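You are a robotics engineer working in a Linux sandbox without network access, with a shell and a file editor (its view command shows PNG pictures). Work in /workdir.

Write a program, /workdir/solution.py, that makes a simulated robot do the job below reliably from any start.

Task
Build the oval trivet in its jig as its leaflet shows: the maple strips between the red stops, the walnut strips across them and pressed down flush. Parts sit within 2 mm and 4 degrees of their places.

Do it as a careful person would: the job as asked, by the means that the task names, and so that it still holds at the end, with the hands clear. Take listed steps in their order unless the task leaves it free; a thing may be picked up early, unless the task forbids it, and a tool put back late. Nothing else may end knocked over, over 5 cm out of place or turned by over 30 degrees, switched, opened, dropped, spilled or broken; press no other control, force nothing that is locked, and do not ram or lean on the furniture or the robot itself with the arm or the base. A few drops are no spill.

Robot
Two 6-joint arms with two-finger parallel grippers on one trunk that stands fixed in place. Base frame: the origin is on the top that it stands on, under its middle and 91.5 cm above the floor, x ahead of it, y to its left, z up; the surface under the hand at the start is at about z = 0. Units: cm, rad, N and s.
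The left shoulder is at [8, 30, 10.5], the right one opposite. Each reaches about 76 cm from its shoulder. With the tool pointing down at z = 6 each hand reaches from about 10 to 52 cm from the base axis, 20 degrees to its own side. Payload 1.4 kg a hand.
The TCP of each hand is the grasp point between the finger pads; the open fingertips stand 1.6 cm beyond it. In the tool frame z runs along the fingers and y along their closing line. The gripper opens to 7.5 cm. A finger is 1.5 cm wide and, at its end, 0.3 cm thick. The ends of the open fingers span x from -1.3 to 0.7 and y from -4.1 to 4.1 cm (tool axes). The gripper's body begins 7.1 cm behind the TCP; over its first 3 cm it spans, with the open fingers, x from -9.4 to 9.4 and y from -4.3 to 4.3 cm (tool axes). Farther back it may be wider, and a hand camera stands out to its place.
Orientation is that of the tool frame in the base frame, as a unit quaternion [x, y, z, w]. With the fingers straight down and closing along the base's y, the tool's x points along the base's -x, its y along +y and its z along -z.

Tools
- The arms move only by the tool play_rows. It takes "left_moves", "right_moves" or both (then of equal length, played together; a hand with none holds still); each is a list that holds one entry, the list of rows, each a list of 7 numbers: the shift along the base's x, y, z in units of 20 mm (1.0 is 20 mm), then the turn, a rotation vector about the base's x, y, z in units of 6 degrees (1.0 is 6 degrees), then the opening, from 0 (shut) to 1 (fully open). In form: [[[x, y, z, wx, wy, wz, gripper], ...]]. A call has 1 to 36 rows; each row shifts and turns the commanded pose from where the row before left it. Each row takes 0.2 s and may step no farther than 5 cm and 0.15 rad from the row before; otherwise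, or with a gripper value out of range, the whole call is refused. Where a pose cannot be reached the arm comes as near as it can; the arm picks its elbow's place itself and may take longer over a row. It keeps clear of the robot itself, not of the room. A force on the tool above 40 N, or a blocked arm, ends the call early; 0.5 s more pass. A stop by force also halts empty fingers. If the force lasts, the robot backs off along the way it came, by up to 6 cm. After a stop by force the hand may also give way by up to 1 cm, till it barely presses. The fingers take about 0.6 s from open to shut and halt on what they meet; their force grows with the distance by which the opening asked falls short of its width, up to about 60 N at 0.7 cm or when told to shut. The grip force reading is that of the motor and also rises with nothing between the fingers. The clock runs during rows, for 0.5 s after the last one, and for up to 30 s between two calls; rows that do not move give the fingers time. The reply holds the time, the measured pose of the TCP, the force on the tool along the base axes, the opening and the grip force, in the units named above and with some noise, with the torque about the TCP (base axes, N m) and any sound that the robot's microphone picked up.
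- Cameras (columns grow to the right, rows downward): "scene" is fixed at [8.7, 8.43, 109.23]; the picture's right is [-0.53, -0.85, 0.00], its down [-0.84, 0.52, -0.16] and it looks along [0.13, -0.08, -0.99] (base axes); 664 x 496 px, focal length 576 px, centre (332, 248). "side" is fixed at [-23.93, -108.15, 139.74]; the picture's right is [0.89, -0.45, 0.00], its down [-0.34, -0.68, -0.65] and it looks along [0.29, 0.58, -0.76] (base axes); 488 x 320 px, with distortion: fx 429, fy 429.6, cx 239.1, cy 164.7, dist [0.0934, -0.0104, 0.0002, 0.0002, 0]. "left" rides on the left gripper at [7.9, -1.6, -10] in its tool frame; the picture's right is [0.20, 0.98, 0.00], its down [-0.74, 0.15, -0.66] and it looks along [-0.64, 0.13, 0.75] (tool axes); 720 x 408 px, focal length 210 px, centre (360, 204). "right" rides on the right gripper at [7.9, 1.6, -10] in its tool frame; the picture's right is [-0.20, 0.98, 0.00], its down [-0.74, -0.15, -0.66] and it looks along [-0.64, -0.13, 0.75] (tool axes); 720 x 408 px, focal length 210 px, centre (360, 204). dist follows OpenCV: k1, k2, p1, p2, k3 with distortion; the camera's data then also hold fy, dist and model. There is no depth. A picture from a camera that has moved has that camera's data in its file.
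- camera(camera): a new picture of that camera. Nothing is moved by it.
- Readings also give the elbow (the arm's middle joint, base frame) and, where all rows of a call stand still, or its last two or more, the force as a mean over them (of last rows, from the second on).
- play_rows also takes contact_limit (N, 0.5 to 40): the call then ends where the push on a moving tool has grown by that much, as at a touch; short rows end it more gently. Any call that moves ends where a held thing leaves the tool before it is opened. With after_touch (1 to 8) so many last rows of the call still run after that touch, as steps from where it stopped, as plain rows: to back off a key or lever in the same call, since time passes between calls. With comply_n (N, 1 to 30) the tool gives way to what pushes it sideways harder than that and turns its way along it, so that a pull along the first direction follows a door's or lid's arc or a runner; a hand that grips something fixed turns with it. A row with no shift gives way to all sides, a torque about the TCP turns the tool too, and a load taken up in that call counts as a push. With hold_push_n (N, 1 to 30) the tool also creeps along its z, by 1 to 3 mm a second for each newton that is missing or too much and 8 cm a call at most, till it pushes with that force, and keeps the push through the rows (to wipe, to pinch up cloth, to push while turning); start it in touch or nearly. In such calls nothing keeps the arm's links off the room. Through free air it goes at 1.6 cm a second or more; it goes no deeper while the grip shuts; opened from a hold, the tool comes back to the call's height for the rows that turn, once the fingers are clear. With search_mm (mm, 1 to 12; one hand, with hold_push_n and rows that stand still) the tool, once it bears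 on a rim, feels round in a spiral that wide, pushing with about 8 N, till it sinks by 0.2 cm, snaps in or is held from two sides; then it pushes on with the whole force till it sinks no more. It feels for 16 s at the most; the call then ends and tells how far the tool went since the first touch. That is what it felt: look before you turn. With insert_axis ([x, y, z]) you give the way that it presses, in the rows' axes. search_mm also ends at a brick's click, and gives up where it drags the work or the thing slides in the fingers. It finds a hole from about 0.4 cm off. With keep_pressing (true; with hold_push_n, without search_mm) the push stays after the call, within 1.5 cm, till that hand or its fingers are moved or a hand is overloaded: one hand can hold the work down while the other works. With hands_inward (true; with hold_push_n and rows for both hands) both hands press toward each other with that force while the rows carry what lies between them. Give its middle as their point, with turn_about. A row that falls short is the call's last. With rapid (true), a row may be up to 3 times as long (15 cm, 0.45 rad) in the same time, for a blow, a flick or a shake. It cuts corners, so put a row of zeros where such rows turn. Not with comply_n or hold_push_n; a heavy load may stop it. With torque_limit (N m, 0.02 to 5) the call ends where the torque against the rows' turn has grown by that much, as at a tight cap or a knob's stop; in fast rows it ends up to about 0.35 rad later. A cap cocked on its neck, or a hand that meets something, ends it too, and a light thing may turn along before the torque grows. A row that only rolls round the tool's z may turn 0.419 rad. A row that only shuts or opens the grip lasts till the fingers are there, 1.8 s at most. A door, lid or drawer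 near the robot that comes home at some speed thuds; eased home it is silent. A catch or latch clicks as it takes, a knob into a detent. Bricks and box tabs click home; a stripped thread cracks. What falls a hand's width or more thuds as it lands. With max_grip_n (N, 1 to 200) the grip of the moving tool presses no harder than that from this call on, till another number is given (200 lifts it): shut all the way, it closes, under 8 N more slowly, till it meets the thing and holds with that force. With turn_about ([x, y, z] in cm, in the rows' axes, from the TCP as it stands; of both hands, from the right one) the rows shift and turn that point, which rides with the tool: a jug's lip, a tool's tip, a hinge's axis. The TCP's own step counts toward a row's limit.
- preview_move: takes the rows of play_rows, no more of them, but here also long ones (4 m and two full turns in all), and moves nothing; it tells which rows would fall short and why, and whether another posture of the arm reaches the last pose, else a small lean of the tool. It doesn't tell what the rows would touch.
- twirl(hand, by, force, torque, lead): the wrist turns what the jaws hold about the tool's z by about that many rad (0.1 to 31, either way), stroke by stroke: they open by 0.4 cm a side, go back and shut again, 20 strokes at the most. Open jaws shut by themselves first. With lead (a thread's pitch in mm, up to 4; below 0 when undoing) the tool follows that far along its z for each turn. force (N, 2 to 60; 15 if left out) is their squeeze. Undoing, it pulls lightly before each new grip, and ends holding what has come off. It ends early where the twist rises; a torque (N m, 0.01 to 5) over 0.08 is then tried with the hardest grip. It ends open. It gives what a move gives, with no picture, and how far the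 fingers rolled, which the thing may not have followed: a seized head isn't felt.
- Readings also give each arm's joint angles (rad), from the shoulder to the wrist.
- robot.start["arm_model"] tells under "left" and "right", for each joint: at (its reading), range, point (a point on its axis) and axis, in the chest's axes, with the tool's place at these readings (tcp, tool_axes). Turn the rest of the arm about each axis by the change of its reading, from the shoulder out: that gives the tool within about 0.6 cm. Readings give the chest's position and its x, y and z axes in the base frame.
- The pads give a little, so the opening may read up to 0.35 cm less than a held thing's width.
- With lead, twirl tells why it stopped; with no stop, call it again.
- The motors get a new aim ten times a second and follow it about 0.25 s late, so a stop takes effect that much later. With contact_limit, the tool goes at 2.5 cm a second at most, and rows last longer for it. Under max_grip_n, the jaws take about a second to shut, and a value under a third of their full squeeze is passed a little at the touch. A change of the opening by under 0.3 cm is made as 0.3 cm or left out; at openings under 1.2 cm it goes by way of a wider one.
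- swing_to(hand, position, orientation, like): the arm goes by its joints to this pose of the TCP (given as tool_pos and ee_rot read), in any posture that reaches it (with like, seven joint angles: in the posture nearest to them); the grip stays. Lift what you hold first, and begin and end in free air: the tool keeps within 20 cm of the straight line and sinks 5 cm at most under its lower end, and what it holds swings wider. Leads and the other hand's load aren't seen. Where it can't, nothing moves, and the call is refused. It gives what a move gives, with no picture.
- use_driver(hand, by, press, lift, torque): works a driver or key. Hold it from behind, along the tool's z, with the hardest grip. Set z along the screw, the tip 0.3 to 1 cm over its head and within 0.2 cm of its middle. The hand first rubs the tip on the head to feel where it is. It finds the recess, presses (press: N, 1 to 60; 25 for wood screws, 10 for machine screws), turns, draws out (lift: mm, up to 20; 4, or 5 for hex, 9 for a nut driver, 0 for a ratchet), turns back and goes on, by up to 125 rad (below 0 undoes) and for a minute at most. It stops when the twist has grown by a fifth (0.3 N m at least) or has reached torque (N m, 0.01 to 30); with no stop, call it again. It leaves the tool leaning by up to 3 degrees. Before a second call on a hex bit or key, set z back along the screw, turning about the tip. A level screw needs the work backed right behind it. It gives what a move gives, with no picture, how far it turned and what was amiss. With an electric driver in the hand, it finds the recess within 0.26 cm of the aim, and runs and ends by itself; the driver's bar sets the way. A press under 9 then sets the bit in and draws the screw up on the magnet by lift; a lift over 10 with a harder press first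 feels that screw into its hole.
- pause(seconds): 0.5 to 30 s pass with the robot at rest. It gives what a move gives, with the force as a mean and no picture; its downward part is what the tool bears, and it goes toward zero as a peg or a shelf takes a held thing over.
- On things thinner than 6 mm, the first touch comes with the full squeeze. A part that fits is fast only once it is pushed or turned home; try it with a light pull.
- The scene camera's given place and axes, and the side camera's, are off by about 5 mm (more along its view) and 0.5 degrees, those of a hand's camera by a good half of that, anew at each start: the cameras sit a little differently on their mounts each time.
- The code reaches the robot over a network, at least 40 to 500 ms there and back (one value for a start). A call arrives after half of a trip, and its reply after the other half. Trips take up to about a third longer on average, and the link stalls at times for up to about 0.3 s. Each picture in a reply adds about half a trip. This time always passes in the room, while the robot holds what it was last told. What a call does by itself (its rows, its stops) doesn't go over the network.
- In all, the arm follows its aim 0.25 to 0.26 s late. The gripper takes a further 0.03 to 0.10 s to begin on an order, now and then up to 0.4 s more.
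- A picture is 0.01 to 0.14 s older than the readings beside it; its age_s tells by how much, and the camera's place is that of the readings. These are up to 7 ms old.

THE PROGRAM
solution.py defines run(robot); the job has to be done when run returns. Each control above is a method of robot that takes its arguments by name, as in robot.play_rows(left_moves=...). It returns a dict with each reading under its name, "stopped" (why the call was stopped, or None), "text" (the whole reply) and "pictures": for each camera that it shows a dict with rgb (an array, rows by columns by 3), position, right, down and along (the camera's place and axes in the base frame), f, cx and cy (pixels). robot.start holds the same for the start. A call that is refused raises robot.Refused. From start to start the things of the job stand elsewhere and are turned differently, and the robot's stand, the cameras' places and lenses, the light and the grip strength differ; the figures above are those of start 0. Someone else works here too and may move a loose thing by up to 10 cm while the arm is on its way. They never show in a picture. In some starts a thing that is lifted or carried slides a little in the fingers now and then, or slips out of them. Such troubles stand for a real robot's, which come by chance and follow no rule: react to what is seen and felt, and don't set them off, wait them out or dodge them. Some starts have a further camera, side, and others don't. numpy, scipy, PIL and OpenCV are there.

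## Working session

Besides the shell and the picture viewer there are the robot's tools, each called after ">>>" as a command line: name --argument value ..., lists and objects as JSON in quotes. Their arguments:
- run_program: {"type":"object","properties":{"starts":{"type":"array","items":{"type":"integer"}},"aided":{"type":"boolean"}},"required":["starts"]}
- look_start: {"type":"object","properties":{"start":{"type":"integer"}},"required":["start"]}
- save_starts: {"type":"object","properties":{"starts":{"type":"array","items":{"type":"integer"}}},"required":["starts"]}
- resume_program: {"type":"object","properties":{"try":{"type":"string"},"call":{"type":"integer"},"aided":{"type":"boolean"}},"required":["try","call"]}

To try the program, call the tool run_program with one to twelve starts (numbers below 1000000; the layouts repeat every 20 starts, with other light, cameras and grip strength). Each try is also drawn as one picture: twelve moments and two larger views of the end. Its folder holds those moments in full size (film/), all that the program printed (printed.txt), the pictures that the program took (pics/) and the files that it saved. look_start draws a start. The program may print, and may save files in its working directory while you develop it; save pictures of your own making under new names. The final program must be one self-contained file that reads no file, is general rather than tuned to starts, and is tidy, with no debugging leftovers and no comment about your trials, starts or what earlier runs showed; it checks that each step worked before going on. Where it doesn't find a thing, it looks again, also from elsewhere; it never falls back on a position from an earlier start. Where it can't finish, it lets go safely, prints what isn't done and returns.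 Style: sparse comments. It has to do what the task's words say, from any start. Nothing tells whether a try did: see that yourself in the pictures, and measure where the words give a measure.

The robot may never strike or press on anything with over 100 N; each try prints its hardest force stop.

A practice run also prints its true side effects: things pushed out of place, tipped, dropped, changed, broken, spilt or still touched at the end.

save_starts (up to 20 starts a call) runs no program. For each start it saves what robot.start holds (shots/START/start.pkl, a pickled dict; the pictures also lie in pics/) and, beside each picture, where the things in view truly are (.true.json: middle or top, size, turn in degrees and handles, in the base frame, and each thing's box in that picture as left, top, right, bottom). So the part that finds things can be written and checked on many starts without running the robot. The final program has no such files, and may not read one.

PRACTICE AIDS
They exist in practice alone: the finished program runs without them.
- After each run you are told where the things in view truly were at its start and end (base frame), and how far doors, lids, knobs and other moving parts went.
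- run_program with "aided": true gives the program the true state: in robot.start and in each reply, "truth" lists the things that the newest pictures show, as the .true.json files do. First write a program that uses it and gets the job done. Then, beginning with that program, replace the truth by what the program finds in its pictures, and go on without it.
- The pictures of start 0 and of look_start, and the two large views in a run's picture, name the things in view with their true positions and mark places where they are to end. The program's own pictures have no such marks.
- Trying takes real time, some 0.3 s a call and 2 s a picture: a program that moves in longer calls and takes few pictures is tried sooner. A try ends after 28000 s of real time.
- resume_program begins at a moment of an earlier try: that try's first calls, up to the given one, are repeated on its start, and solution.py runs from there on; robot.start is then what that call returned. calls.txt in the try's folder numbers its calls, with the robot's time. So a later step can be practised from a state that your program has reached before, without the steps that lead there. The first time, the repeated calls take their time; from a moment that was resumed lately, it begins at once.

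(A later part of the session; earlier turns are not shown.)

```bash
cd /workdir && cat src/1_model.py src/2_vision.py
```

```text
"""Builds the oval lattice trivet in its jig.

The scene camera finds the jig and the strips. The hand cameras then fit models of the jig, the
strips and the fingers to their pictures, and every grasp and insertion is steered by these fits.
Lengths are in cm, poses are 4 x 4 matrices.
"""
import collections
import functools
import itertools
from types import SimpleNamespace

import cv2
import numpy as np
from numpy.linalg import inv, norm
from scipy.linalg import block_diag
from scipy.spatial.transform import Rotation

DEG = np.pi / 180
OTHER, GREY, GREEN, RED, MAPLE, WALNUT, FINGER = range(7)

PITCH, WIDE, HIGH, NOTCH, CHAMFER = 3.4, 1.2, 1.8, 1.24, 0.15
BOARD_TOP, JIG_TOP, STOP_TOP = 1.2, 2.6, 3.2
MAPLE_ROWS = {-2: 14.2, -1: 21.2, 0: 23.8, 1: 21.2, 2: 14.2}
NOTCHES = {14.2: 4, 21.2: 6, 23.8: 6, 10.6: 3, 17.2: 5, 20.0: 5}
# The leaflet's steps: wood, length and offset from the jig's middle in pitches.
STEPS = [(MAPLE, 23.8, 0), (MAPLE, 21.2, 1), (MAPLE, 21.2, -1), (MAPLE, 14.2, 2), (MAPLE, 14.2, -2),
         (WALNUT, 20.0, 0.5), (WALNUT, 20.0, -0.5), (WALNUT, 17.2, 1.5), (WALNUT, 17.2, -1.5),
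         (WALNUT, 10.6, 2.5), (WALNUT, 10.6, -2.5)]
OPEN = 7.5
TIP = np.array([-0.1, 0, 1.5])


class Setback(Exception):
    """Something is not as expected; look again and retry."""


# ---------------------------------------------------------------- poses

def pose(p=(0, 0, 0), turn=(0, 0, 0)):
    T = np.eye(4)
    T[:3, :3] = cv2.Rodrigues(np.array(turn, float))[0]
    T[:3, 3] = p
    return T


def frame(p, R):
    return pose(p, Rotation.from_matrix(R).as_rotvec())


def apply(T, P):
    return np.asarray(P) @ T[:3, :3].T + T[:3, 3]


def difference(A, B):
    """The shift and the turn, in outer axes, that take B to A."""
    return np.r_[A[:3, 3] - B[:3, 3], Rotation.from_matrix(A[:3, :3] @ B[:3, :3].T).as_rotvec()]


def moved(T, step):
    out = pose(turn=step[3:]) @ T
    out[:3, 3] = T[:3, 3] + step[:3]
    return out


def leverage(r):
    """Takes a small shift and turn at one point to those at a point r from it."""
    return np.block([[np.eye(3), np.cross(np.eye(3), r).T], [np.zeros((3, 3)), np.eye(3)]])


def raised(T, by):
    return pose((0, 0, by)) @ T


def quarter(turns):
    return pose(turn=(turns * np.pi / 2, 0, 0))


def heading(T):
    return np.arctan2(T[1, 0], T[0, 0])


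def tool_pose(tip, yaw=0.0, pitch=0.0):
    """The fingertips at `tip`, the camera facing `yaw` and the fingers leaning forward by `pitch`."""
    return pose(tip, (0, 0, yaw)) @ pose(turn=(0, np.pi - pitch, 0)) @ pose(-TIP)


# ---------------------------------------------------------------- shapes

class Shape:
    """A solid given by its faces (corners counter-clockwise from outside) and their materials."""

    def __init__(self, faces):
        corners = [np.array(c, float) for c, _ in faces]
        self.material = np.array([m for _, m in faces])
        normal = np.array([np.cross(c, np.roll(c, -1, 0)).sum(0) for c in corners])
        self.normal = normal / norm(normal, axis=1, keepdims=True)
        self.start = np.vstack(corners)
        self.end = np.vstack([np.roll(c, -1, 0) for c in corners])
        self.face = np.repeat(np.arange(len(faces)), [len(c) for c in corners])
        self.cuts = np.r_[0, np.cumsum([len(c) for c in corners])]


def stack(levels, material):
    """Faces through rectangles (x0, x1, y0, y1, z) of rising z."""
    rings = []
    for x0, x1, y0, y1, z in levels:
        (x0, x1), (y0, y1) = sorted((x0, x1)), sorted((y0, y1))
        rings.append([(x0, y0, z), (x1, y0, z), (x1, y1, z), (x0, y1, z)])
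    sides = [[lo[k - 1], lo[k], hi[k], hi[k - 1]] for lo, hi in zip(rings, rings[1:]) for k in range(4)]
    return [(corners, material) for corners in [rings[-1]] + sides]


def stop_blocks():
    for (row, length), side in itertools.product(MAPLE_ROWS.items(), (1, -1)):
        x, y = row * PITCH, length / 2 + 0.05
        yield x - 1.15, x + 1.15, *sorted((side * y, side * (y + 0.7)))
        yield x - 1.15, x - 0.65, *sorted((side * y, side * (y - 0.8)))
        yield x + 0.65, x + 1.15, *sorted((side * y, side * (y - 0.8)))


BOARD, PLATE = (-12, 19, -38, 38), (-10.5, 10.5, -13, 13)


def place(step):
    """Where a step's strip belongs in the jig's frame."""
    wood, _, offset = step
    if wood == MAPLE:
        return pose((offset * PITCH, 0, JIG_TOP + HIGH / 2), (0, 0, np.pi / 2))
    return pose((0, offset * PITCH, JIG_TOP + HIGH / 2))


def jig_shape(done=()):
    (top, _), *sides = stack([(*PLATE, BOARD_TOP), (*PLATE, JIG_TOP)], GREY)
    faces = [(top, GREEN), *sides]
    for block in stop_blocks():
        bevelled = block + np.array([0.15, -0.15, 0.15, -0.15])
        faces += stack([(*block, JIG_TOP), (*block, STOP_TOP - 0.15), (*bevelled, STOP_TOP)], RED)
    for step in done:
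        faces += [(apply(place(step), corners), wood) for corners, wood in strip_faces(*step[:2])]
    return Shape(faces)


def strip_faces(wood, length):
    """Along x and upright as in the trivet: maple is notched above, walnut below."""
    h, w, n, c = HIGH / 2, WIDE / 2, NOTCH / 2, CHAMFER
    end = [(length / 2 - c, -h), (length / 2, c - h), (length / 2, h - c), (length / 2 - c, h)]
    outline = list(end)
    for x in ((NOTCHES[length] - 1) / 2 - np.arange(NOTCHES[length])) * PITCH:
        outline += [(x + n + c, h), (x + n, h - c), (x + n, 0), (x - n, 0), (x - n, h - c), (x - n - c, h)]
    outline += [(-x, z) for x, z in end[::-1]]
    if wood == WALNUT:
        outline = [(x, -z) for x, z in outline[::-1]]
    faces = [[(x, -w, z) for x, z in outline], [(x, w, z) for x, z in outline[::-1]]]
    for (x0, z0), (x1, z1) in zip(outline, outline[1:] + outline[:1]):
        faces.append([(x0, -w, z0), (x0, w, z0), (x1, w, z1), (x1, -w, z1)])
    return [(corners, wood) for corners in faces]


def finger_shape(width):
    levels = [(-8.3, 0.61, 0.42, 3.16, -7.0), (-3.0, 0.5, 0.13, 0.8, -1.09), (-0.7, 0.52, 0.0, 0.34, 1.46)]
    faces = []
    for side in (1, -1):
        faces += stack([(x0, x1, side * (width / 2 + y0), side * (width / 2 + y1), z)
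                        for x0, x1, y0, y1, z in levels], FINGER)
    return Shape(faces)


HAND = Shape(stack([(-8, 8, -5, 5, -30), (-9, 9, -4.3, 4.3, -7), (-3, 0.5, -1.5, 1.5, -1.5)], FINGER))


class Body:
    """A shape with a pose in the world, or in the camera's frame if it rides with the camera."""

    def __init__(self, shape, T, slack=None, rides=False):
        self.shape, self.T, self.slack, self.rides = shape, T, slack, rides
        self.match, self.samples = 0.0, 0


def slack(x, y, z, roll, pitch, yaw):
    """The covariance of a pose that may be off by so many cm and degrees in its own axes."""
    return np.diag([x, y, z, roll * DEG, pitch * DEG, yaw * DEG]) ** 2


FIXED = slack(*[1e-4] * 6)
LYING = slack(0.3, 0.3, 0.01, 0.2, 0.05, 2)
LEANING = slack(0.3, 0.3, 0.3, 6, 2, 2)
CAUGHT = slack(0.3, 0.3, 0.5, 10, 3, 2)
LANDED = slack(0.15, 0.15, 0.4, 1, 2, 1)
HELD = slack(0.1, 0.03, 0.06, 0.3, 0.4, 0.3)
SLID = slack(0.3, 0.04, 0.2, 0.7, 2, 0.5)
FLIP = pose(turn=(0, 0, np.pi))


@functools.lru_cache(None)
def strip_shape(wood, length, roll):
    return Shape([(apply(quarter(roll), corners), wood) for corners, _ in strip_faces(wood, length)])


class Strip:
    """A loose strip. T has x along it and z upward; roll counts quarter turns from upright."""

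    def __init__(self, wood, length, T=None):
        self.wood, self.length, self.T = wood, length, T
        self.roll, self.slack, self.match = 0, LYING, 0.0

    @property
    def shape(self):
        return strip_shape(self.wood, self.length, self.roll)

    @property
    def size(self):
        return np.abs(quarter(self.roll)[:3, :3]) @ (self.length, WIDE, HIGH)

    @property
    def teeth(self):
        """Where it has its full height between two notches."""
        count, last = NOTCHES[self.length], self.length / 2 - 0.7
        return np.clip((np.arange(count + 1) - count / 2) * PITCH, -last, last)

    @property
    def grip_level(self):
        """The fingertips' height over its middle; an upright walnut is held high, clear of the maple."""
        if self.roll % 1:
            return -0.3
        return self.size[2] / 2 - (1.2 if self.wood == MAPLE and self.roll % 2 == 0 else 0.75)

    @property
    def ends(self):
        return np.outer((-0.5, 0.5), (self.length, 0, 0))

    def miss(self, goal):
        """How far it lies from a pose: along, across at both ends, and up at both ends."""
        a, b = sorted(apply(inv(goal) @ self.T, self.ends), key=lambda end: end[0])
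        return np.array([(a[0] + b[0]) / 2, a[1], b[1], a[2], b[2]])
# ---------------------------------------------------------------- vision

OPPONENT = np.array([[0.2, 0.3, 0.1], [1, -1, 0], [0.4, 0.4, -0.8]], np.float32)


def ramp(x, low, high):
    return np.clip((x - low) / (high - low), 0, 1)


def in_front(P):
    """The part of a polygon that lies at least 1 cm before the camera."""
    out = []
    for a, b in zip(P, np.roll(P, -1, 0)):
        if a[2] >= 1:
            out.append(a)
        if (a[2] >= 1) != (b[2] >= 1):
            out.append(a + (b - a) * (1 - a[2]) / (b[2] - a[2]))
    return np.array(out)


def sample(image, uv, border=cv2.BORDER_CONSTANT):
    return cv2.remap(image, uv.astype(np.float32), None, cv2.INTER_LINEAR, borderMode=border)


class Drawing:
    """The bodies as a view would show them before its backdrop: a face and an inverse depth for each pixel."""

    def __init__(self, view, bodies):
        self.view, self.bodies, back = view, bodies, view.backdrop
        self.label, self.near = back.label.copy(), back.near.copy()
        self.material = np.concatenate([back.material] + [b.shape.material for b in bodies])
        self.normal = np.vstack([back.normal] + [b.shape.normal @ view.local(b)[:3, :3].T for b in bodies])
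        self.owner = np.repeat(np.arange(-1, len(bodies)), [len(back.normal)] + [len(b.shape.normal) for b in bodies])
        U = ((np.arange(view.width) - view.centre[0]) / view.f).astype(np.float32)
        V = ((np.arange(view.height) - view.centre[1]) / view.f).astype(np.float32)[:, None]
        for i, body in enumerate(bodies):
            faces, cuts = np.flatnonzero(self.owner == i), body.shape.cuts
            corners = apply(view.local(body), body.shape.start)
            plane = (self.normal[faces] * corners[cuts[:-1]]).sum(1)
            for k in np.flatnonzero(plane < -1e-3):
                P = corners[cuts[k]:cuts[k + 1]]
                P = in_front(P) if P[:, 2].min() < 1 else P
                if len(P) < 3:
                    continue
                uv = view.pixels(P)
                x0, y0 = np.maximum(uv.min(0), 0).astype(int)
                x1, y1 = np.minimum(uv.max(0) + 2, (view.width, view.height)).astype(int)
                if x1 <= x0 or y1 <= y0:
                    continue
                inside = np.zeros((y1 - y0, x1 - x0), np.uint8)
                cv2.fillPoly(inside, [np.round((uv - (x0, y0)) * 16).astype(np.int32)], 1, shift=4)
                a, b, c = (self.normal[faces[k]] / plane[k]).astype(np.float32)
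                z = np.minimum(a * U[x0:x1] + b * V[y0:y1] + c, np.float32(1 / P[:, 2].min()))
                hit = (inside > 0) & (z > self.near[y0:y1, x0:x1])
                self.near[y0:y1, x0:x1][hit] = z[hit]
                self.label[y0:y1, x0:x1][hit] = faces[k]

    def colours(self, region=np.s_[::2, ::2]):
        """For each face, the picture's mean colour on all faces of its material and direction."""
        alike = np.unique(np.c_[self.material, np.round(self.normal * 4)], axis=0, return_inverse=True)[1].ravel()
        faces, pixels = self.label[region].ravel(), self.view.image[region].reshape(-1, 3)
        sums = np.stack([np.bincount(faces, pixels[:, c], len(alike)) for c in range(3)], 1)
        counts = np.bincount(faces, minlength=len(alike))
        colour = 0
        for group, weight in ((self.material, 1e-3), (alike, 3)):
            same = (group[:, None] == group).astype(float)
            colour = (same @ sums + weight * colour) / (same @ counts + weight)[:, None]
        return colour

    def misfit(self, region):
        """How much of the picture's variance in a region the faces' colours leave unexplained."""
        return ((self.view.image[region] - self.colours(region)[self.label[region]]) ** 2).sum(1).mean()

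    def outline(self, i):
        """Points on a body's visible edges: their normals, the faces on both sides, and their worth.

        The points of one edge tend to err together, so those of a long edge count for less."""
        view, shape = self.view, self.bodies[i].shape
        face = np.flatnonzero(self.owner == i)[shape.face]
        A, B = (apply(view.local(self.bodies[i]), P) for P in (shape.start, shape.end))
        edge = np.flatnonzero(((self.normal[face] * A).sum(1) < 0) & (np.maximum(A[:, 2], B[:, 2]) > 2))
        span = norm(A[edge] - B[edge], axis=1) * view.f / np.maximum((A + B)[edge, 2] / 2, 10)
        count = np.ceil(span / 4).astype(int)
        t = (np.arange(count.sum()) - np.repeat(np.cumsum(count) - count, count) + 0.5) / np.repeat(count, count)
        edge = np.repeat(edge, count)
        along = B[edge] - A[edge]
        P = A[edge] + t[:, None] * along
        uv = view.pixels(P)
        tangent = (view.pixels(P + 1e-3 * along) - uv) * 1e3
        span = norm(tangent, axis=1) + 1e-9
        normal = np.c_[-tangent[:, 1], tangent[:, 0]] / span[:, None]
        ok = (P[:, 2] > 2) & (uv > 4).all(1) & (uv < (view.width - 5, view.height - 5)).all(1)
        ok &= span * np.minimum(t, 1 - t) > 1.5
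        edge, face, P, uv, normal = edge[ok], face[edge][ok], P[ok], uv[ok], normal[ok]
        deeper, inside, outside = (tuple(np.round(uv + d * normal).astype(int).T[::-1]) for d in (-3.5, -1.6, 1.8))
        beyond = self.label[outside]
        ok = (self.label[inside] == face) & (self.near[outside] * P[:, 2] < 1.02)
        ok &= (self.label[deeper] == face) | (self.material[face] != WALNUT)
        faint = ((self.normal[face] * self.normal[beyond]).sum(1) > 0.6) | np.isin(self.material[face], (RED, FINGER))
        ok &= (self.material[face] != self.material[beyond]) | ~faint
        worth = 2 / (1 + np.bincount(edge[ok], minlength=1)[edge[ok]] / 4) * np.where(beyond[ok], 1, 0.3)
        return P[ok], normal[ok], face[ok], beyond[ok], worth


class View:
    """One picture with the pose T of its camera."""

    def __init__(self, picture, rows=None):
        self.rgb = np.asarray(picture["rgb"])[:rows].astype(np.float32)
        self.height, self.width = self.rgb.shape[:2]
        self.f = float(picture["f"])
        self.centre = np.array([picture["cx"], picture["cy"]]) - 0.5
        self.T = frame(picture["position"], np.array([picture[k] for k in ("right", "down", "along")]).T)
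        self.image = cv2.GaussianBlur(self.rgb @ OPPONENT.T, (0, 0), 0.7)
        self.log = np.log(cv2.GaussianBlur(self.rgb, (0, 0), 0.8) + 2)
        self.maps, self.free = {}, None
        self.set_backdrop([])

    def set_backdrop(self, bodies):
        """Draws the bodies that stay as they are while others are fitted."""
        blank = np.zeros((self.height, self.width), np.float32)
        self.backdrop = SimpleNamespace(label=blank.astype(np.int32), near=blank, material=[OTHER], normal=np.zeros((1, 3)))
        self.backdrop = Drawing(self, bodies)

    def pixels(self, P):
        return self.f * P[..., :2] / np.maximum(P[..., 2:], 0.1) + self.centre

    def project(self, P):
        return self.pixels(apply(inv(self.T), P))

    def local(self, body):
        return body.T if body.rides else inv(self.T) @ body.T

    def classify(self, bodies, grey=None):
        """Maps how much each pixel looks like each material. The kit board's grey sets the white balance."""
        drawing = Drawing(self, bodies)
        board = drawing.material[drawing.label] == GREY
        if board.sum() > (200 if grey is None else 2000):
            grey = np.median(self.log[board], 0)
        elif grey is None:
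            raise Setback("the kit board can't be seen")
        r, g, b = np.moveaxis(self.log - grey, 2, 0)
        red, yellow = r - g, g - b
        self.maps = {
            GREEN: ramp(-red, 0.04, 0.1) * ramp(yellow, 0, 0.06),
            RED: ramp(red, 0.4, 0.6) * ramp(r, -0.9, -0.6),
            MAPLE: ramp(yellow, 0.13, 0.19) * ramp(red, -0.01, 0.04) * ramp(-red, -0.24, -0.18) * ramp(g, -0.6, -0.3),
            WALNUT: ramp(red, 0.11, 0.2) * ramp(-g, -0.25, -0.05) * (1 - ramp(red, 0.45, 0.6) * ramp(r, -0.9, -0.6))}
        return grey

    def edge_shifts(self, P, normal, step, reach):
        """How far along its normal the expected colour step lies from each point, and how clearly."""
        size = norm(step, axis=1) + 1e-6
        offsets = np.arange(-reach - 2, reach + 3)
        line = self.pixels(P)[:, None] + offsets[:, None] * normal[:, None]
        tangent = (normal[:, ::-1] * (1, -1))[:, None]
        profile = sum(sample(self.image, line + a * tangent, cv2.BORDER_REPLICATE) for a in (-1, 0, 1)) / 3
        slope = profile[:, 2:] - profile[:, :-2]
        like = np.einsum("nkc,nc->nk", slope, step / size[:, None])
        unlike = np.sqrt(np.maximum((slope ** 2).sum(2) - like ** 2, 0))
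        peak = (like[:, 1:-1] >= like[:, :-2]) & (like[:, 1:-1] > like[:, 2:])
        score = np.minimum(like - 0.7 * unlike, 0.7 * size[:, None])[:, 1:-1] * peak
        score *= np.exp(-0.5 * (offsets[2:-2] / (reach + 0.5)) ** 2)
        best, row = score.argmax(1), np.arange(len(P))
        a, b, c = like[row, best], like[row, best + 1], like[row, best + 2]
        shift = offsets[best + 2] + np.clip(0.5 * (a - c) / np.minimum(a - 2 * b + c, -1e-6), -0.5, 0.5)
        found = (score[row, best] > np.maximum(1.2, 0.12 * size)) & (size > 2)
        return shift, found * np.clip(b / 10, 0, 1)

    def edge_equations(self, bodies, free, reach):
        """For points on the models' edges: how the camera and the free bodies move them, and where they belong."""
        drawing = Drawing(self, bodies)
        P, normal, inner, outer, worth = map(np.concatenate, zip(*map(drawing.outline, range(len(bodies)))))
        owner, colour = drawing.owner[inner], drawing.colours()
        shift, weight = self.edge_shifts(P, normal, colour[outer] - colour[inner], reach) if len(P) else (worth, worth)
        pull = self.f * np.c_[normal / P[:, 2:], -(normal * P[:, :2]).sum(1) / P[:, 2] ** 2]
        J = np.zeros((len(P), 6 + 6 * len(free)))
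        J[:, :6] = -np.c_[pull, np.cross(P, pull)] * np.array([not b.rides for b in bodies])[owner, None]
        for k, body in enumerate(free, 1):
            T, own = self.local(body), owner == bodies.index(body)
            g = pull[own] @ T[:3, :3]
            J[own, 6 * k:6 * k + 6] = np.c_[g, np.cross(apply(inv(T), P[own]), g)]
        return J, shift, worth * weight, 0.7 + 0.02 * self.f / P[:, 2], owner

    def misfits(self, rivals):
        """How badly each of several models of one thing explains the picture's colours."""
        drawings = [Drawing(self, [body]) for body in rivals]
        region = np.any([drawing.owner[drawing.label] == 0 for drawing in drawings], 0)
        region = cv2.dilate(region.astype(np.uint8), np.ones((3, 3))) > 0
        return np.log([drawing.misfit(region) if region.sum() > 200 else 1 for drawing in drawings])

    def tint(self, body):
        """The share of a model's pixels that have its colour."""
        drawing = Drawing(self, [body])
        shown = drawing.owner[drawing.label] == 0
        return self.maps[body.shape.material[0]][shown].sum() / max(shown.sum(), 1)

    def clouds(self, bodies):
        """For each material, world points on the standing bodies (weights above 0) and just around them (below 0)."""
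        drawing = Drawing(self, bodies)
        material, near = drawing.material[drawing.label], drawing.near
        standing = np.isin(drawing.owner, [i for i, b in enumerate(bodies) if not b.rides])[drawing.label]
        for kind, likeness in self.maps.items():
            own = standing & (material == kind)
            if own.sum() < 60:
                continue
            grown = cv2.dilate(near * own, np.ones((13, 13), np.uint8))
            rim = (grown > 0) & (material != kind) & (material != FINGER)
            points, weights = [], []
            for mask, depth, sign in ((own, near, 1), (rim, grown, -0.7)):
                v, u = (x[::mask.sum() // 200 + 1] for x in np.nonzero(mask))
                points.append(np.c_[(np.c_[u, v] - self.centre) / self.f, np.ones(len(u))] / depth[v, u, None])
                weights.append(np.full(len(u), sign / max(len(u), 1)))
            yield likeness, apply(self.T, np.vstack(points)), np.concatenate(weights)


def fit(views, bodies, camera_slack=FIXED, reaches=(4, 3, 2, 2)):
    """Moves the camera and the bodies that have slack till the models' edges lie on the pictures'."""
    free = [body for body in bodies if body.slack is not None]
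    stiffness = 1.5 * block_diag(inv(camera_slack), *(inv(body.slack) for body in free))
    total = np.zeros(len(stiffness))
    for reach in reaches:
        equations = [view.edge_equations(bodies, free, reach) for view in views]
        J, shift, weight, tolerance, owner = map(np.concatenate, zip(*equations))
        step = np.zeros(len(total))
        for scale in np.array([2, 1, 1, 0.6, 0.6]) * max(reach / 2, 1):
            JW = J.T * (weight / (1 + ((shift - J @ step) / scale) ** 2) ** 2)
            step = np.linalg.solve(JW @ J + stiffness, JW @ shift - stiffness @ total)
        total += step
        for thing, own in zip(views[:1] + free, step.reshape(-1, 6)):
            thing.T = thing.T @ pose(own[:3], own[3:])
    good = (weight > 0) * np.exp(-0.5 * ((shift - J @ step) / tolerance) ** 2)
    for i, body in enumerate(bodies):
        body.samples = (owner == i).sum()
        body.match = good[owner == i].sum() / max(body.samples, 1)


def compare(views, rivals):
    """Fits rival models of one thing, and scores them by their edges and colours."""
    for body in rivals:
        fit(views, [body])
    return np.array([body.match for body in rivals]) - 0.5 * np.mean([view.misfits(rivals) for view in views], 0)


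def scan(views, body, step, count):
    """Shifts a model by up to `count` steps either way, to where it explains the pictures best."""
    counts = np.arange(-count, count + 1)
    tries = [Body(body.shape, body.T @ pose(shift)) for shift in np.outer(counts, step)]
    misfits = np.mean([view.misfits(tries) for view in views], 0)
    if step[0] == PITCH: note("  pitches", (misfits - misfits[count]).round(2))  #dev
    body.T = tries[np.argmin(misfits + 0.02 * (counts != 0))].T


def search(views, bodies, T, spread):
    """The motion, drawn from a spread about frame T, that best lays the standing bodies on their colours."""
    clouds = [(view, likeness, apply(inv(T), P), weights) for view in views for likeness, P, weights in view.clouds(bodies)]
    random, mean, cloud = np.random.default_rng(0), np.zeros(6), spread
    for blur in (6, 4, 3, 2, 1.5, 1, 1):
        steps = random.multivariate_normal(mean, cloud, 400)
        score = -0.004 * (steps @ inv(spread) * steps).sum(1)
        for view, likeness, P, weights in clouds:
            Q = apply(inv(view.T) @ T, P + steps[:, None, :3] + np.cross(steps[:, None, 3:], P))
            score += sample(cv2.GaussianBlur(likeness, (0, 0), blur), view.pixels(Q)) @ weights
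        best = steps[np.argsort(-score)[:30]]
        mean, cloud = best.mean(0), 1.3 * np.cov(best.T) + 0.002 * spread
    return T @ pose(mean[:3], mean[3:]) @ inv(T)


CELL = 0.25


def plan_points(T, box, z):
    """World points of a grid over the box (x0, x1, y0, y1) of frame T, rows along x."""
    X, Y = np.meshgrid(np.arange(box[0], box[1], CELL), np.arange(box[2], box[3], CELL), indexing="ij")
    return apply(T, np.stack([X, Y, np.full_like(X, z)], -1))


def find_jig(view):
    """The jig's pose, from the pattern of red stops on green."""
    points = plan_points(np.eye(4), (0, 65, -45, 45), 3)
    uv = view.project(points)
    redness = sample(view.log[..., 0] - view.log[..., 1], uv)
    plan = ramp(redness - cv2.medianBlur((redness * 100 + 100).clip(0, 255).astype(np.uint8), 21) / 100 + 1, 0.25, 0.6)
    X, Y = np.meshgrid(*[np.arange(-64, 65) * CELL] * 2, indexing="ij")
    best = (-9, None)
    for yaw in np.arange(-60, 61, 2) * DEG:
        x, y = X * np.cos(yaw) + Y * np.sin(yaw), Y * np.cos(yaw) - X * np.sin(yaw)
        pattern = np.zeros(X.shape, np.float32)
        for x0, x1, y0, y1 in stop_blocks():
            pattern[(x > x0) & (x < x1) & (y > y0) & (y < y1)] = 1
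        pattern = cv2.GaussianBlur(pattern, (0, 0), 1)
        score = cv2.matchTemplate(plan.astype(np.float32), pattern - pattern.mean(), cv2.TM_CCORR) / (pattern ** 2).sum()
        if score.max() > best[0]:
            i, j = np.unravel_index(score.argmax(), score.shape)
            best = score.max(), pose((*points[i + 64, j + 64, :2], 0), (0, 0, yaw))
    return best[1] if best[0] > 0.3 else None


def find_bars(plan, unknown, points, lengths):
    """Lays bars of the given lengths on a top view of one wood, best first: (length, middle, yaw)."""
    rows, columns = plan.shape
    size = int(np.hypot(rows, columns))
    turned = []
    for angle in np.arange(-90, 90, 1.5):
        M = cv2.getRotationMatrix2D((columns / 2, rows / 2), -angle, 1)
        corners = np.array([(0, 0, 1), (columns, 0, 1), (0, rows, 1), (columns, rows, 1)]) @ M.T
        M[:, 2] -= corners.min(0)
        turned.append((M, tuple(np.minimum(np.ptp(corners, axis=0), size).astype(int))))
    plan, unknown, lengths, bars = plan.copy(), unknown.copy(), list(lengths), []
    while lengths:
        gain = (plan - 0.45) * (1 - unknown)
        peaks = []
        for M, shape in turned:
            band = cv2.blur(cv2.warpAffine(gain, M, shape, borderValue=-0.45), (5, 1))
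            flank = np.minimum(np.roll(band, 7, 1), np.roll(band, -7, 1))
            ridge = band - 0.7 * np.maximum(flank, 0)
            for length in set(lengths):
                n = 2 * int(length / CELL / 2) + 1
                inside = cv2.boxFilter(ridge, -1, (1, n), normalize=False)
                beyond = cv2.boxFilter(np.maximum(ridge, 0), -1, (1, 7), normalize=False)
                score = inside - np.roll(beyond, n // 2 + 5, 0) - np.roll(beyond, -n // 2 - 4, 0)
                _, top, _, at = cv2.minMaxLoc(score)
                peaks.append((top, length, at, M))
        top, length, at, M = max(peaks, key=lambda p: p[0])
        if top < 0.1 * length / CELL:
            break
        half = length / CELL / 2
        ends = np.array([(at[0], at[1] + s * half, 1) for s in (-1, 1)]) @ cv2.invertAffineTransform(M).T
        cv2.line(unknown, *(tuple(np.round(e).astype(int).tolist()) for e in ends), 1, 7)
        world = points[0, 0] + ends[:, 1:] * (points[1, 0] - points[0, 0]) + ends[:, :1] * (points[0, 1] - points[0, 0])
        bars.append((length, world.mean(0), np.arctan2(*(world[1] - world[0])[1::-1])))
        lengths.remove(length)
    return bars
```

```bash
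cd /workdir && cat src/3_arm.py src/4_bench.py src/9_dev.py
```

```text
# ---------------------------------------------------------------- arms

JOINTS = [0, 1, 3, 4, 5, 6]


class Chain:
    """An arm's kinematics."""

    def __init__(self, start, side):
        model = {key: np.array(value) for key, value in start["arm_model"][side].items()}
        chest = frame(start["chest position"], np.array(start["chest axes"]).T)
        self.zero, self.limits = model["at"][JOINTS], model["range"][JOINTS]
        self.points, self.axes = apply(chest, model["point"][JOINTS]), model["axis"][JOINTS] @ chest[:3, :3].T
        self.axes /= norm(self.axes, axis=1, keepdims=True)
        self.tool = chest @ frame(model["tcp"], model["tool_axes"].T)

    def forward(self, q):
        """The tool's pose, its Jacobian and the joints' places."""
        T, points, axes = np.eye(4), [], []
        for point, axis, angle in zip(self.points, self.axes, q - self.zero):
            points.append(apply(T, point))
            axes.append(T[:3, :3] @ axis)
            turn = pose(turn=axis * angle)
            turn[:3, 3] = point - turn[:3, :3] @ point
            T = T @ turn
        T = T @ self.tool
        return T, np.c_[np.cross(axes, T[:3, 3] - np.array(points)), axes].T, np.array(points)

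    def bearing(self, p):
        return np.arctan2(p[1] - self.points[0, 1], p[0] - self.points[0, 0])

    def solve(self, T):
        """Joint angles for a pose, and how far they stay inside their limits."""
        q, weight = self.zero.copy(), np.array([1, 1, 1, 20, 20, 20])
        q[0] = self.axes[0, 2] * self.bearing(T[:3, 3])
        for _ in range(25):
            at, J, _ = self.forward(q)
            error, J = difference(T, at) * weight, J * weight[:, None]
            if np.abs(error).max() < 0.02:
                return q, min((q - self.limits[:, 0]).min(), (self.limits[:, 1] - q).min())
            step = np.linalg.solve(J.T @ J + 0.5 * np.eye(6), J.T @ error)
            q = q + step / max(1, np.abs(step).max() / 0.6)
        return q, -1.0

    def allows(self, T):
        """Whether a pose leaves the joints room, the elbow bent, and the hand and its camera clear of the arm."""
        q, room = self.solve(T)
        shoulder, elbow, wrist = self.forward(q)[2][1:4]
        hand, camera = apply(T, [(-3, 0, -4.5), (7.1, -2 * np.sign(shoulder[1]), -12.5)])
        return (room > 5 * DEG and norm(wrist - shoulder) < 0.97 * (norm(wrist - elbow) + norm(elbow - shoulder))
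                and norm(hand - shoulder + (0, 0, 2.2)) > 12.5
                and norm(camera - np.linspace(shoulder, elbow, 20), axis=1).min() > 8.1)


class Bias:
    """Learns how far the tool truly is from its readings, as a Gaussian process over the joint angles."""

    def __init__(self, chain):
        self.chain, self.seen, self.errors = chain, [], []

    def features(self, T):
        q = self.chain.solve(T)[0]
        J = self.chain.forward(q)[1]
        world = leverage(T[:3, 3] - (30, 0, 0)) @ np.sqrt(slack(1.2, 1.2, 0.4, 0.4, 0.4, 0.7))
        tool = block_diag(T[:3, :3], T[:3, :3]) @ np.sqrt(slack(0.2, 0.2, 0.2, 0.4, 0.4, 0.4))
        return q, np.c_[J * 1.8 * DEG, world, tool], np.c_[J * 0.4 * DEG, np.eye(6, 3) * 0.1]

    @staticmethod
    def kernel(rows, columns):
        (p, A, a), (q, B, b) = (map(np.array, zip(*side)) for side in (rows, columns))
        alike = np.exp(-((p[:, None] - q) ** 2).sum(2) / 0.7)
        return np.vstack(A) @ np.vstack(B).T + np.vstack(a) @ np.vstack(b).T * np.kron(alike, np.ones((6, 6)))

    @staticmethod
    def play(features):
        return 0.15 * features[2] @ features[2].T

    def forget(self):
        self.seen, self.errors = [], []

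    def learn(self, reading, true):
        here = self.features(reading)
        keep = [i for i, old in enumerate(self.seen) if np.abs(old[0] - here[0]).max() > 0.04][-50:]
        self.seen = [self.seen[i] for i in keep] + [here]
        self.errors = [self.errors[i] for i in keep] + [difference(true, reading)]
        self.weights = inv(self.kernel(self.seen, self.seen) + block_diag(*map(self.play, self.seen)))

    def predict(self, reading):
        """The shift and turn from the read pose to the true one, and their covariance."""
        here = self.features(reading)
        spread = self.kernel([here], [here]) + 2 * self.play(here)
        if not self.seen:
            return np.zeros(6), spread
        k = self.kernel([here], self.seen)
        k[:, -6:] += self.play(self.seen[-1]) * np.exp(-((here[0] - self.seen[-1][0]) ** 2).sum() / 0.05)
        return k @ self.weights @ np.concatenate(self.errors), spread - k @ self.weights @ k.T


class Arm:
    """Moves one hand through true poses. T is the best guess of the tool's true pose."""

    def __init__(self, robot, side):
        self.robot, self.side = robot, side
        self.chain = Chain(robot.start, side)
        self.bias = Bias(self.chain)
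        self.read(robot.start)
        self.sent, self.lead, self.opening = self.reading, np.zeros(6), OPEN
        self.given_mount = self.mount = inv(self.reading) @ View(robot.start["pictures"][side]).T
        self.grey = self.held = self.hold = None
        self.parked = False

    def read(self, reply):
        self.reading = frame(reply[self.side + "_tool_pos"], Rotation.from_quat(reply[self.side + "_ee_rot"]).as_matrix())
        self.width = reply[self.side + "_grip_width"]
        self.T = moved(self.reading, self.bias.predict(self.reading)[0])
        self.force = np.array(reply[self.side + "_ft_force"])  #dev

    @property
    def tip(self):
        return apply(self.T, TIP)

    @property
    def lag(self):
        """How far the tool is held back from its command, beyond what it trails in free air."""
        return difference(self.sent, self.reading) - self.lead

    def to_reading(self, T):
        guess = moved(T, -difference(self.T, self.reading))
        return moved(T, -self.bias.predict(guess)[0])

    def reaches(self, *poses):
        return all(self.chain.allows(self.to_reading(T)) for T in poses)

    def lowest(self, T):
        points = [TIP, *apply(self.hold, self.held.ends)] if self.held else [TIP]
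        return apply(T, points)[:, 2].min()

    def leg(self, A, B, stride):
        """Steps of at most `stride` cm that ease from A to B: straight, or by the joints where the hand turns far."""
        whole, count = difference(B, A), 2
        swing = norm(whole[3:]) > 0.8
        if swing:
            (a, room_a), (b, room_b) = self.chain.solve(A), self.chain.solve(B)
            swing = min(room_a, room_b) > -0.1
        while count < 200:
            poses = []
            for share in (1 - np.cos(np.linspace(0, np.pi, count + 1)[1:-1])) / 2:
                T = self.chain.forward(a + share * (b - a))[0] if swing else moved(A, share * whole)
                floor = (1 - share) * self.lowest(A) + share * self.lowest(B)
                poses.append(raised(T, swing * max(floor - self.lowest(T), 0)))
            steps = np.array(list(map(difference, poses + [B], [A] + poses)))
            longest = norm(steps.reshape(-1, 2, 3) * [[1], [30]], axis=2).max() / stride
            if longest <= 1:
                return list(steps) if longest > 0.003 else []
            count = int(count * longest) + 1
        raise Setback("no path was found")

    def move(self, *path, opening=None, stride=4.0, wait=2, touching=False):
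        """Moves through the poses. Unless a touch is meant, a stop is a setback."""
        self.opening = self.opening if opening is None else opening
        goals = [moved(self.to_reading(T), self.lead) for T in path]
        steps = [step for A, B in zip([self.sent] + goals, goals) for step in self.leg(A, B, stride)]
        steps += [np.zeros(6)] * wait
        self.parked = False
        for first in range(0, len(steps), 36):
            part = steps[first:first + 36]
            rows = [[*map(float, step / ([2] * 3 + [6 * DEG] * 3)), float(self.opening / OPEN)] for step in part]
            try:
                reply = self.robot.play_rows(**{self.side + "_moves": [rows]})
            except self.robot.Refused as refusal:
                raise Setback(f"a move was refused: {refusal}")
            self.read(reply)
            dev_sound(reply)  #dev
            if reply["stopped"] or "out of reach" in reply["text"]:
                note("STOPPED", self.side, reply["stopped"], [l for l in reply["text"].split("\n") if "reach" in l])  #dev
                self.sent = moved(self.reading, self.lead)
                if touching:
                    return
                raise Setback(reply["stopped"] or "out of reach")
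            for step in part:
                self.sent = moved(self.sent, step)
        if not touching:
            self.lead = difference(self.sent, self.reading)

    def grip(self, opening):
        self.move(opening=opening, wait=4, touching=True)

    def view(self):
        """A picture of the hand camera at its likeliest pose, and the covariance of that pose."""
        view = View(self.robot.camera(camera=self.side)["pictures"][self.side], rows=270)
        self.reading = view.T @ inv(self.given_mount)
        error, spread = self.bias.predict(self.reading)
        self.T = moved(self.reading, error)
        view.T = self.T @ self.mount
        A = block_diag(view.T[:3, :3], view.T[:3, :3]).T @ leverage(view.T[:3, 3] - self.T[:3, 3])
        return view, A @ spread @ A.T

    def learn(self, view):
        self.T = view.T @ inv(self.mount)
        self.bias.learn(self.reading, self.T)


# ---------------------------------------------------------------- what stands where

class Bench:
    """The kit board, the jig with the strips that are in it, and the loose strips."""

    def __init__(self):
        self.board = Body(Shape(stack([(*BOARD, 0), (*BOARD, BOARD_TOP)], GREY)), None, slack(0.04, 0.04, *[1e-3] * 3, 0.05))
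        self.jig = Body(jig_shape(), None, slack(0.1, 0.1, *[1e-3] * 3, 0.2))
        self.loose, self.done = [], []

    @property
    def step(self):
        """The first step of the leaflet that isn't done."""
        return next((step for step in dev_steps(STEPS) if step not in self.done), None)

    def goal(self, step):
        return self.jig.T @ place(step)

    def record(self, done):
        self.done, self.jig.shape = done, jig_shape(done)

    def solids(self, without):
        """Poses and sizes of the boxes that stand on the table."""
        blocks = [(self.board, BOARD, BOARD_TOP), (self.jig, PLATE, JIG_TOP)]
        for body, (x0, x1, y0, y1), top in blocks + [(self.jig, block, STOP_TOP) for block in stop_blocks()]:
            yield body.T @ pose(((x0 + x1) / 2, (y0 + y1) / 2, top / 2)), np.array([x1 - x0, y1 - y0, top])
        for step in self.done:
            yield self.goal(step), np.array([step[1], WIDE, HIGH])
        for strip in self.loose:
            if strip not in without:
                yield strip.T, strip.size

    def ground(self, points, without=()):
        """The height of whatever is uppermost at each point."""
        top = np.zeros(points.shape[:-1])
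        for T, size in self.solids(without):
            offset = (points - T[:3, 3]) * (1, 1, 0)
            offset[..., 2] = (size[2] / 2 - offset @ T[:3, 2]) / T[2, 2]
            over = (np.abs(offset @ T[:3, :2]) <= size[:2] / 2).all(-1)
            top = np.maximum(top, over * (offset[..., 2] + T[2, 3]))
        return top

    def on_jig(self, strip):
        x, y, _ = apply(inv(self.jig.T) @ strip.T, np.linspace(*strip.ends, 20)).T
        return ((np.abs(x) < PLATE[1]) & (np.abs(y) < PLATE[3] - 0.5)).any()

    def settle(self, strip, middle, yaw, without):
        """Rests a strip on whatever lies under it."""
        along, flat = np.linspace(-0.5, 0.5, 60) * strip.length, pose((*middle[:2], 0), (0, 0, yaw))
        under = self.ground(apply(flat, along[:, None] * (1, 0, 0)), without)
        slopes = np.linspace(-0.4, 0.4, 161)
        heights = (under - slopes[:, None] * along).max(1) + strip.size[2] / 2
        strip.T = flat @ pose((0, 0, heights.min()), (0, -np.arctan(slopes[heights.argmin()]), 0))
        strip.slack = LYING if np.ptp(under) < 0.05 else LEANING

    def finger_room(self, strip, T, along):
        """How far each finger can stand off from a strip at pose T when it is gripped at `along`."""
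        x, y = np.meshgrid([-1.0, -0.4, 0.3, 1.0, 1.6], np.arange(0.1, 2.7, 0.1), indexing="ij")
        room = []
        for side in (1, -1):
            points = apply(T, np.stack([along + x, side * (strip.size[1] / 2 + y), strip.grip_level + np.maximum(x - 1, 0)], -1))
            blocked = self.ground(points, [strip]) > points[..., 2] - 0.05
            room.append((y[blocked].min(initial=2.6) - 0.6) / 2)
        return np.array(room)

    def free_spots(self, strip, near):
        """Poses on the board with room all round for a strip, nearest first."""
        x, y = np.meshgrid(np.linspace(-1, 1, 40) * (strip.length / 2 + 0.8), np.linspace(-2.4, 2.4, 7))
        footprint = np.c_[x.ravel(), y.ravel(), 0 * x.ravel()]
        spots = [self.board.T @ pose((x, y, BOARD_TOP + strip.size[2] / 2), (0, 0, yaw * DEG))
                 for x in range(-6, 15, 2) for y in range(-35, 36) for yaw in (0, 45, 90, 135)]
        heights = self.ground(np.array([apply(T, footprint) for T in spots]))
        spots = [T for T, under in zip(spots, heights) if np.abs(under - BOARD_TOP).max() < 0.05]
        return sorted(spots, key=lambda T: norm(T[:2, 3] - near[:2]))

import os, pickle, time, traceback
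DEV = dict(n=0, truth=None, t=0, draw=True, replay=False)
def fmt(d):
    d = np.asarray(d); return "[" + " ".join(f"{x:.2f}" for x in d[:3]) + " | " + " ".join(f"{x / DEG:.1f}" for x in d[3:]) + "]"
def note(*a):
    line = f"{DEV['n']:3d} " + " ".join(str(x) for x in a)
    if DEV['replay']: print(line)
    else:
        with open("log.txt", "a") as f: f.write(line + "\n")
def dev_sound(reply):
    for l in reply["text"].split("\n"):
        if not l.startswith(("t:", "left", "right", "chest", "stop", "truth")): note("TEXT", l[:150])
def dev_steps(s): return s
class DevRobot:
    def __init__(s, robot):
        s.r = robot; s.start = robot.start; s.Refused = robot.Refused; s.keep("start", robot.start)
    def keep(s, name, reply):
        if reply.get("truth"): DEV['truth'] = reply["truth"]
        out = dict(reply); out["pictures"] = {k: {**p, "rgb": cv2.imencode(".png", np.asarray(p["rgb"]), [cv2.IMWRITE_PNG_COMPRESSION, 1])[1]} for k, p in reply.get("pictures", {}).items()}
        with open("log.pkl", "ab") as f: pickle.dump((name, out), f)
    def __getattr__(s, name):
        def call(**kw):
            DEV['n'] += 1; reply = getattr(s.r, name)(**kw); s.keep(name, reply); return reply
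        return call
def dev_robot(robot):
    return robot if DEV['replay'] else DevRobot(robot)
def dev_things():
    T = DEV['truth']
    if T is None: return []
    return T["things"] if isinstance(T, dict) else T
def dev_truth(job, arm, goal):
    things = dev_things(); jig = [t for t in things if "jig" in t["name"]]
    if jig: DEV['jig'] = np.array(jig[0]["centre"]) * (1, 1, 0)
    if not things or 'jig' not in DEV: return ""
    g = apply(inv(job.jig.T), goal[:3, 3]) + DEV['jig']
    t = min((t for t in things if "strip" in t["name"] and ("maple" in t["name"]) == (abs(goal[0, 0]) < .5)), key=lambda t: np.linalg.norm(np.array(t["centre"]) - g), default=None)
    return "" if t is None else f"TRUE {(np.array(t['centre']) - g).round(2)} yaw {t['yaw']} tilt {t['tilt']}"
def dev_plan(plan, unknown):
    DEV.setdefault('plans', []).append(np.dstack([unknown * 120, plan * 255, plan * 255]).astype('u1')[::-1, ::-1])
    if len(DEV['plans']) == 2:
        os.makedirs("ov", exist_ok=True); cv2.imwrite(f"ov/{DEV['n']:03d}_plan.png", np.vstack(DEV.pop('plans')))
def dev_survey(job):
    note("survey kit", job.jig.T[:2, 3].round(2), round(heading(job.jig.T) / DEG), *(f"{s.length}:{apply(inv(job.jig.T), s.T[:3, 3]).round(1)}@{(heading(s.T) / DEG + 90) % 180 - 90:.0f}" for s in job.loose))
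def dev_draw(view, models, name, zoom=1.5):
    if not DEV['draw']: return
    im = cv2.resize(((view.rgb[..., ::-1] / 255) ** 0.75 * 255).astype('u1'), None, fx=zoom, fy=zoom, interpolation=cv2.INTER_CUBIC)
    D = Drawing(view, models)
    for i, b in enumerate(models):
        P = D.outline(i)[0]
        col = (0, 255, 255) if b.rides else (255, 255, 0) if b.slack is None else (255, 0, 255)
        for u, v in (view.pixels(P) + .5) * zoom - .5: im[int(round(v)), int(round(u))] = col
    cv2.putText(im, str(DEV['n']), (4, 14), 0, 0.5, (0, 255, 255), 1)
    os.makedirs("ov", exist_ok=True); cv2.imwrite(f"ov/{DEV['n']:03d}_{name}.jpg", im, [cv2.IMWRITE_JPEG_QUALITY, 92, cv2.IMWRITE_JPEG_SAMPLING_FACTOR, cv2.IMWRITE_JPEG_SAMPLING_FACTOR_444])
def dev_look(job, arm, view, bodies, before, spread, tries):
    d = difference(view.T @ inv(arm.mount), before @ inv(arm.mount))
    ms = " ".join(f"{k if isinstance(k, str) else ('H' if k is arm.held else '') + str(int(k.length))}:{b.match:.2f}/{b.samples}" for k, b in bodies.items() if b.samples > 60 or b.rides)
    note("    look", arm.side[0], fmt(d), f"sd {np.sqrt(np.trace(spread[:3, :3])):.2f}", *tries, ms, *(["hold", fmt(difference(arm.mount @ bodies[arm.held].T, arm.hold))] if arm.held else []))
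    if 'looks' in DEV: DEV['looks'][DEV['n']] = (view, view.T.copy(), {k: Body(b.shape, b.T.copy(), b.slack, b.rides) for k, b in bodies.items()}, spread, before, arm.held)
    if DEV['draw']: dev_draw(view, list(bodies.values()), arm.side)
_run = run
def run(robot):
    t = time.process_time()
    try: _run(robot)
    except Exception:
        if DEV['replay']: raise
        note(traceback.format_exc()); print(traceback.format_exc()[-400:])
    note("cpu", round(time.process_time() - t))
```

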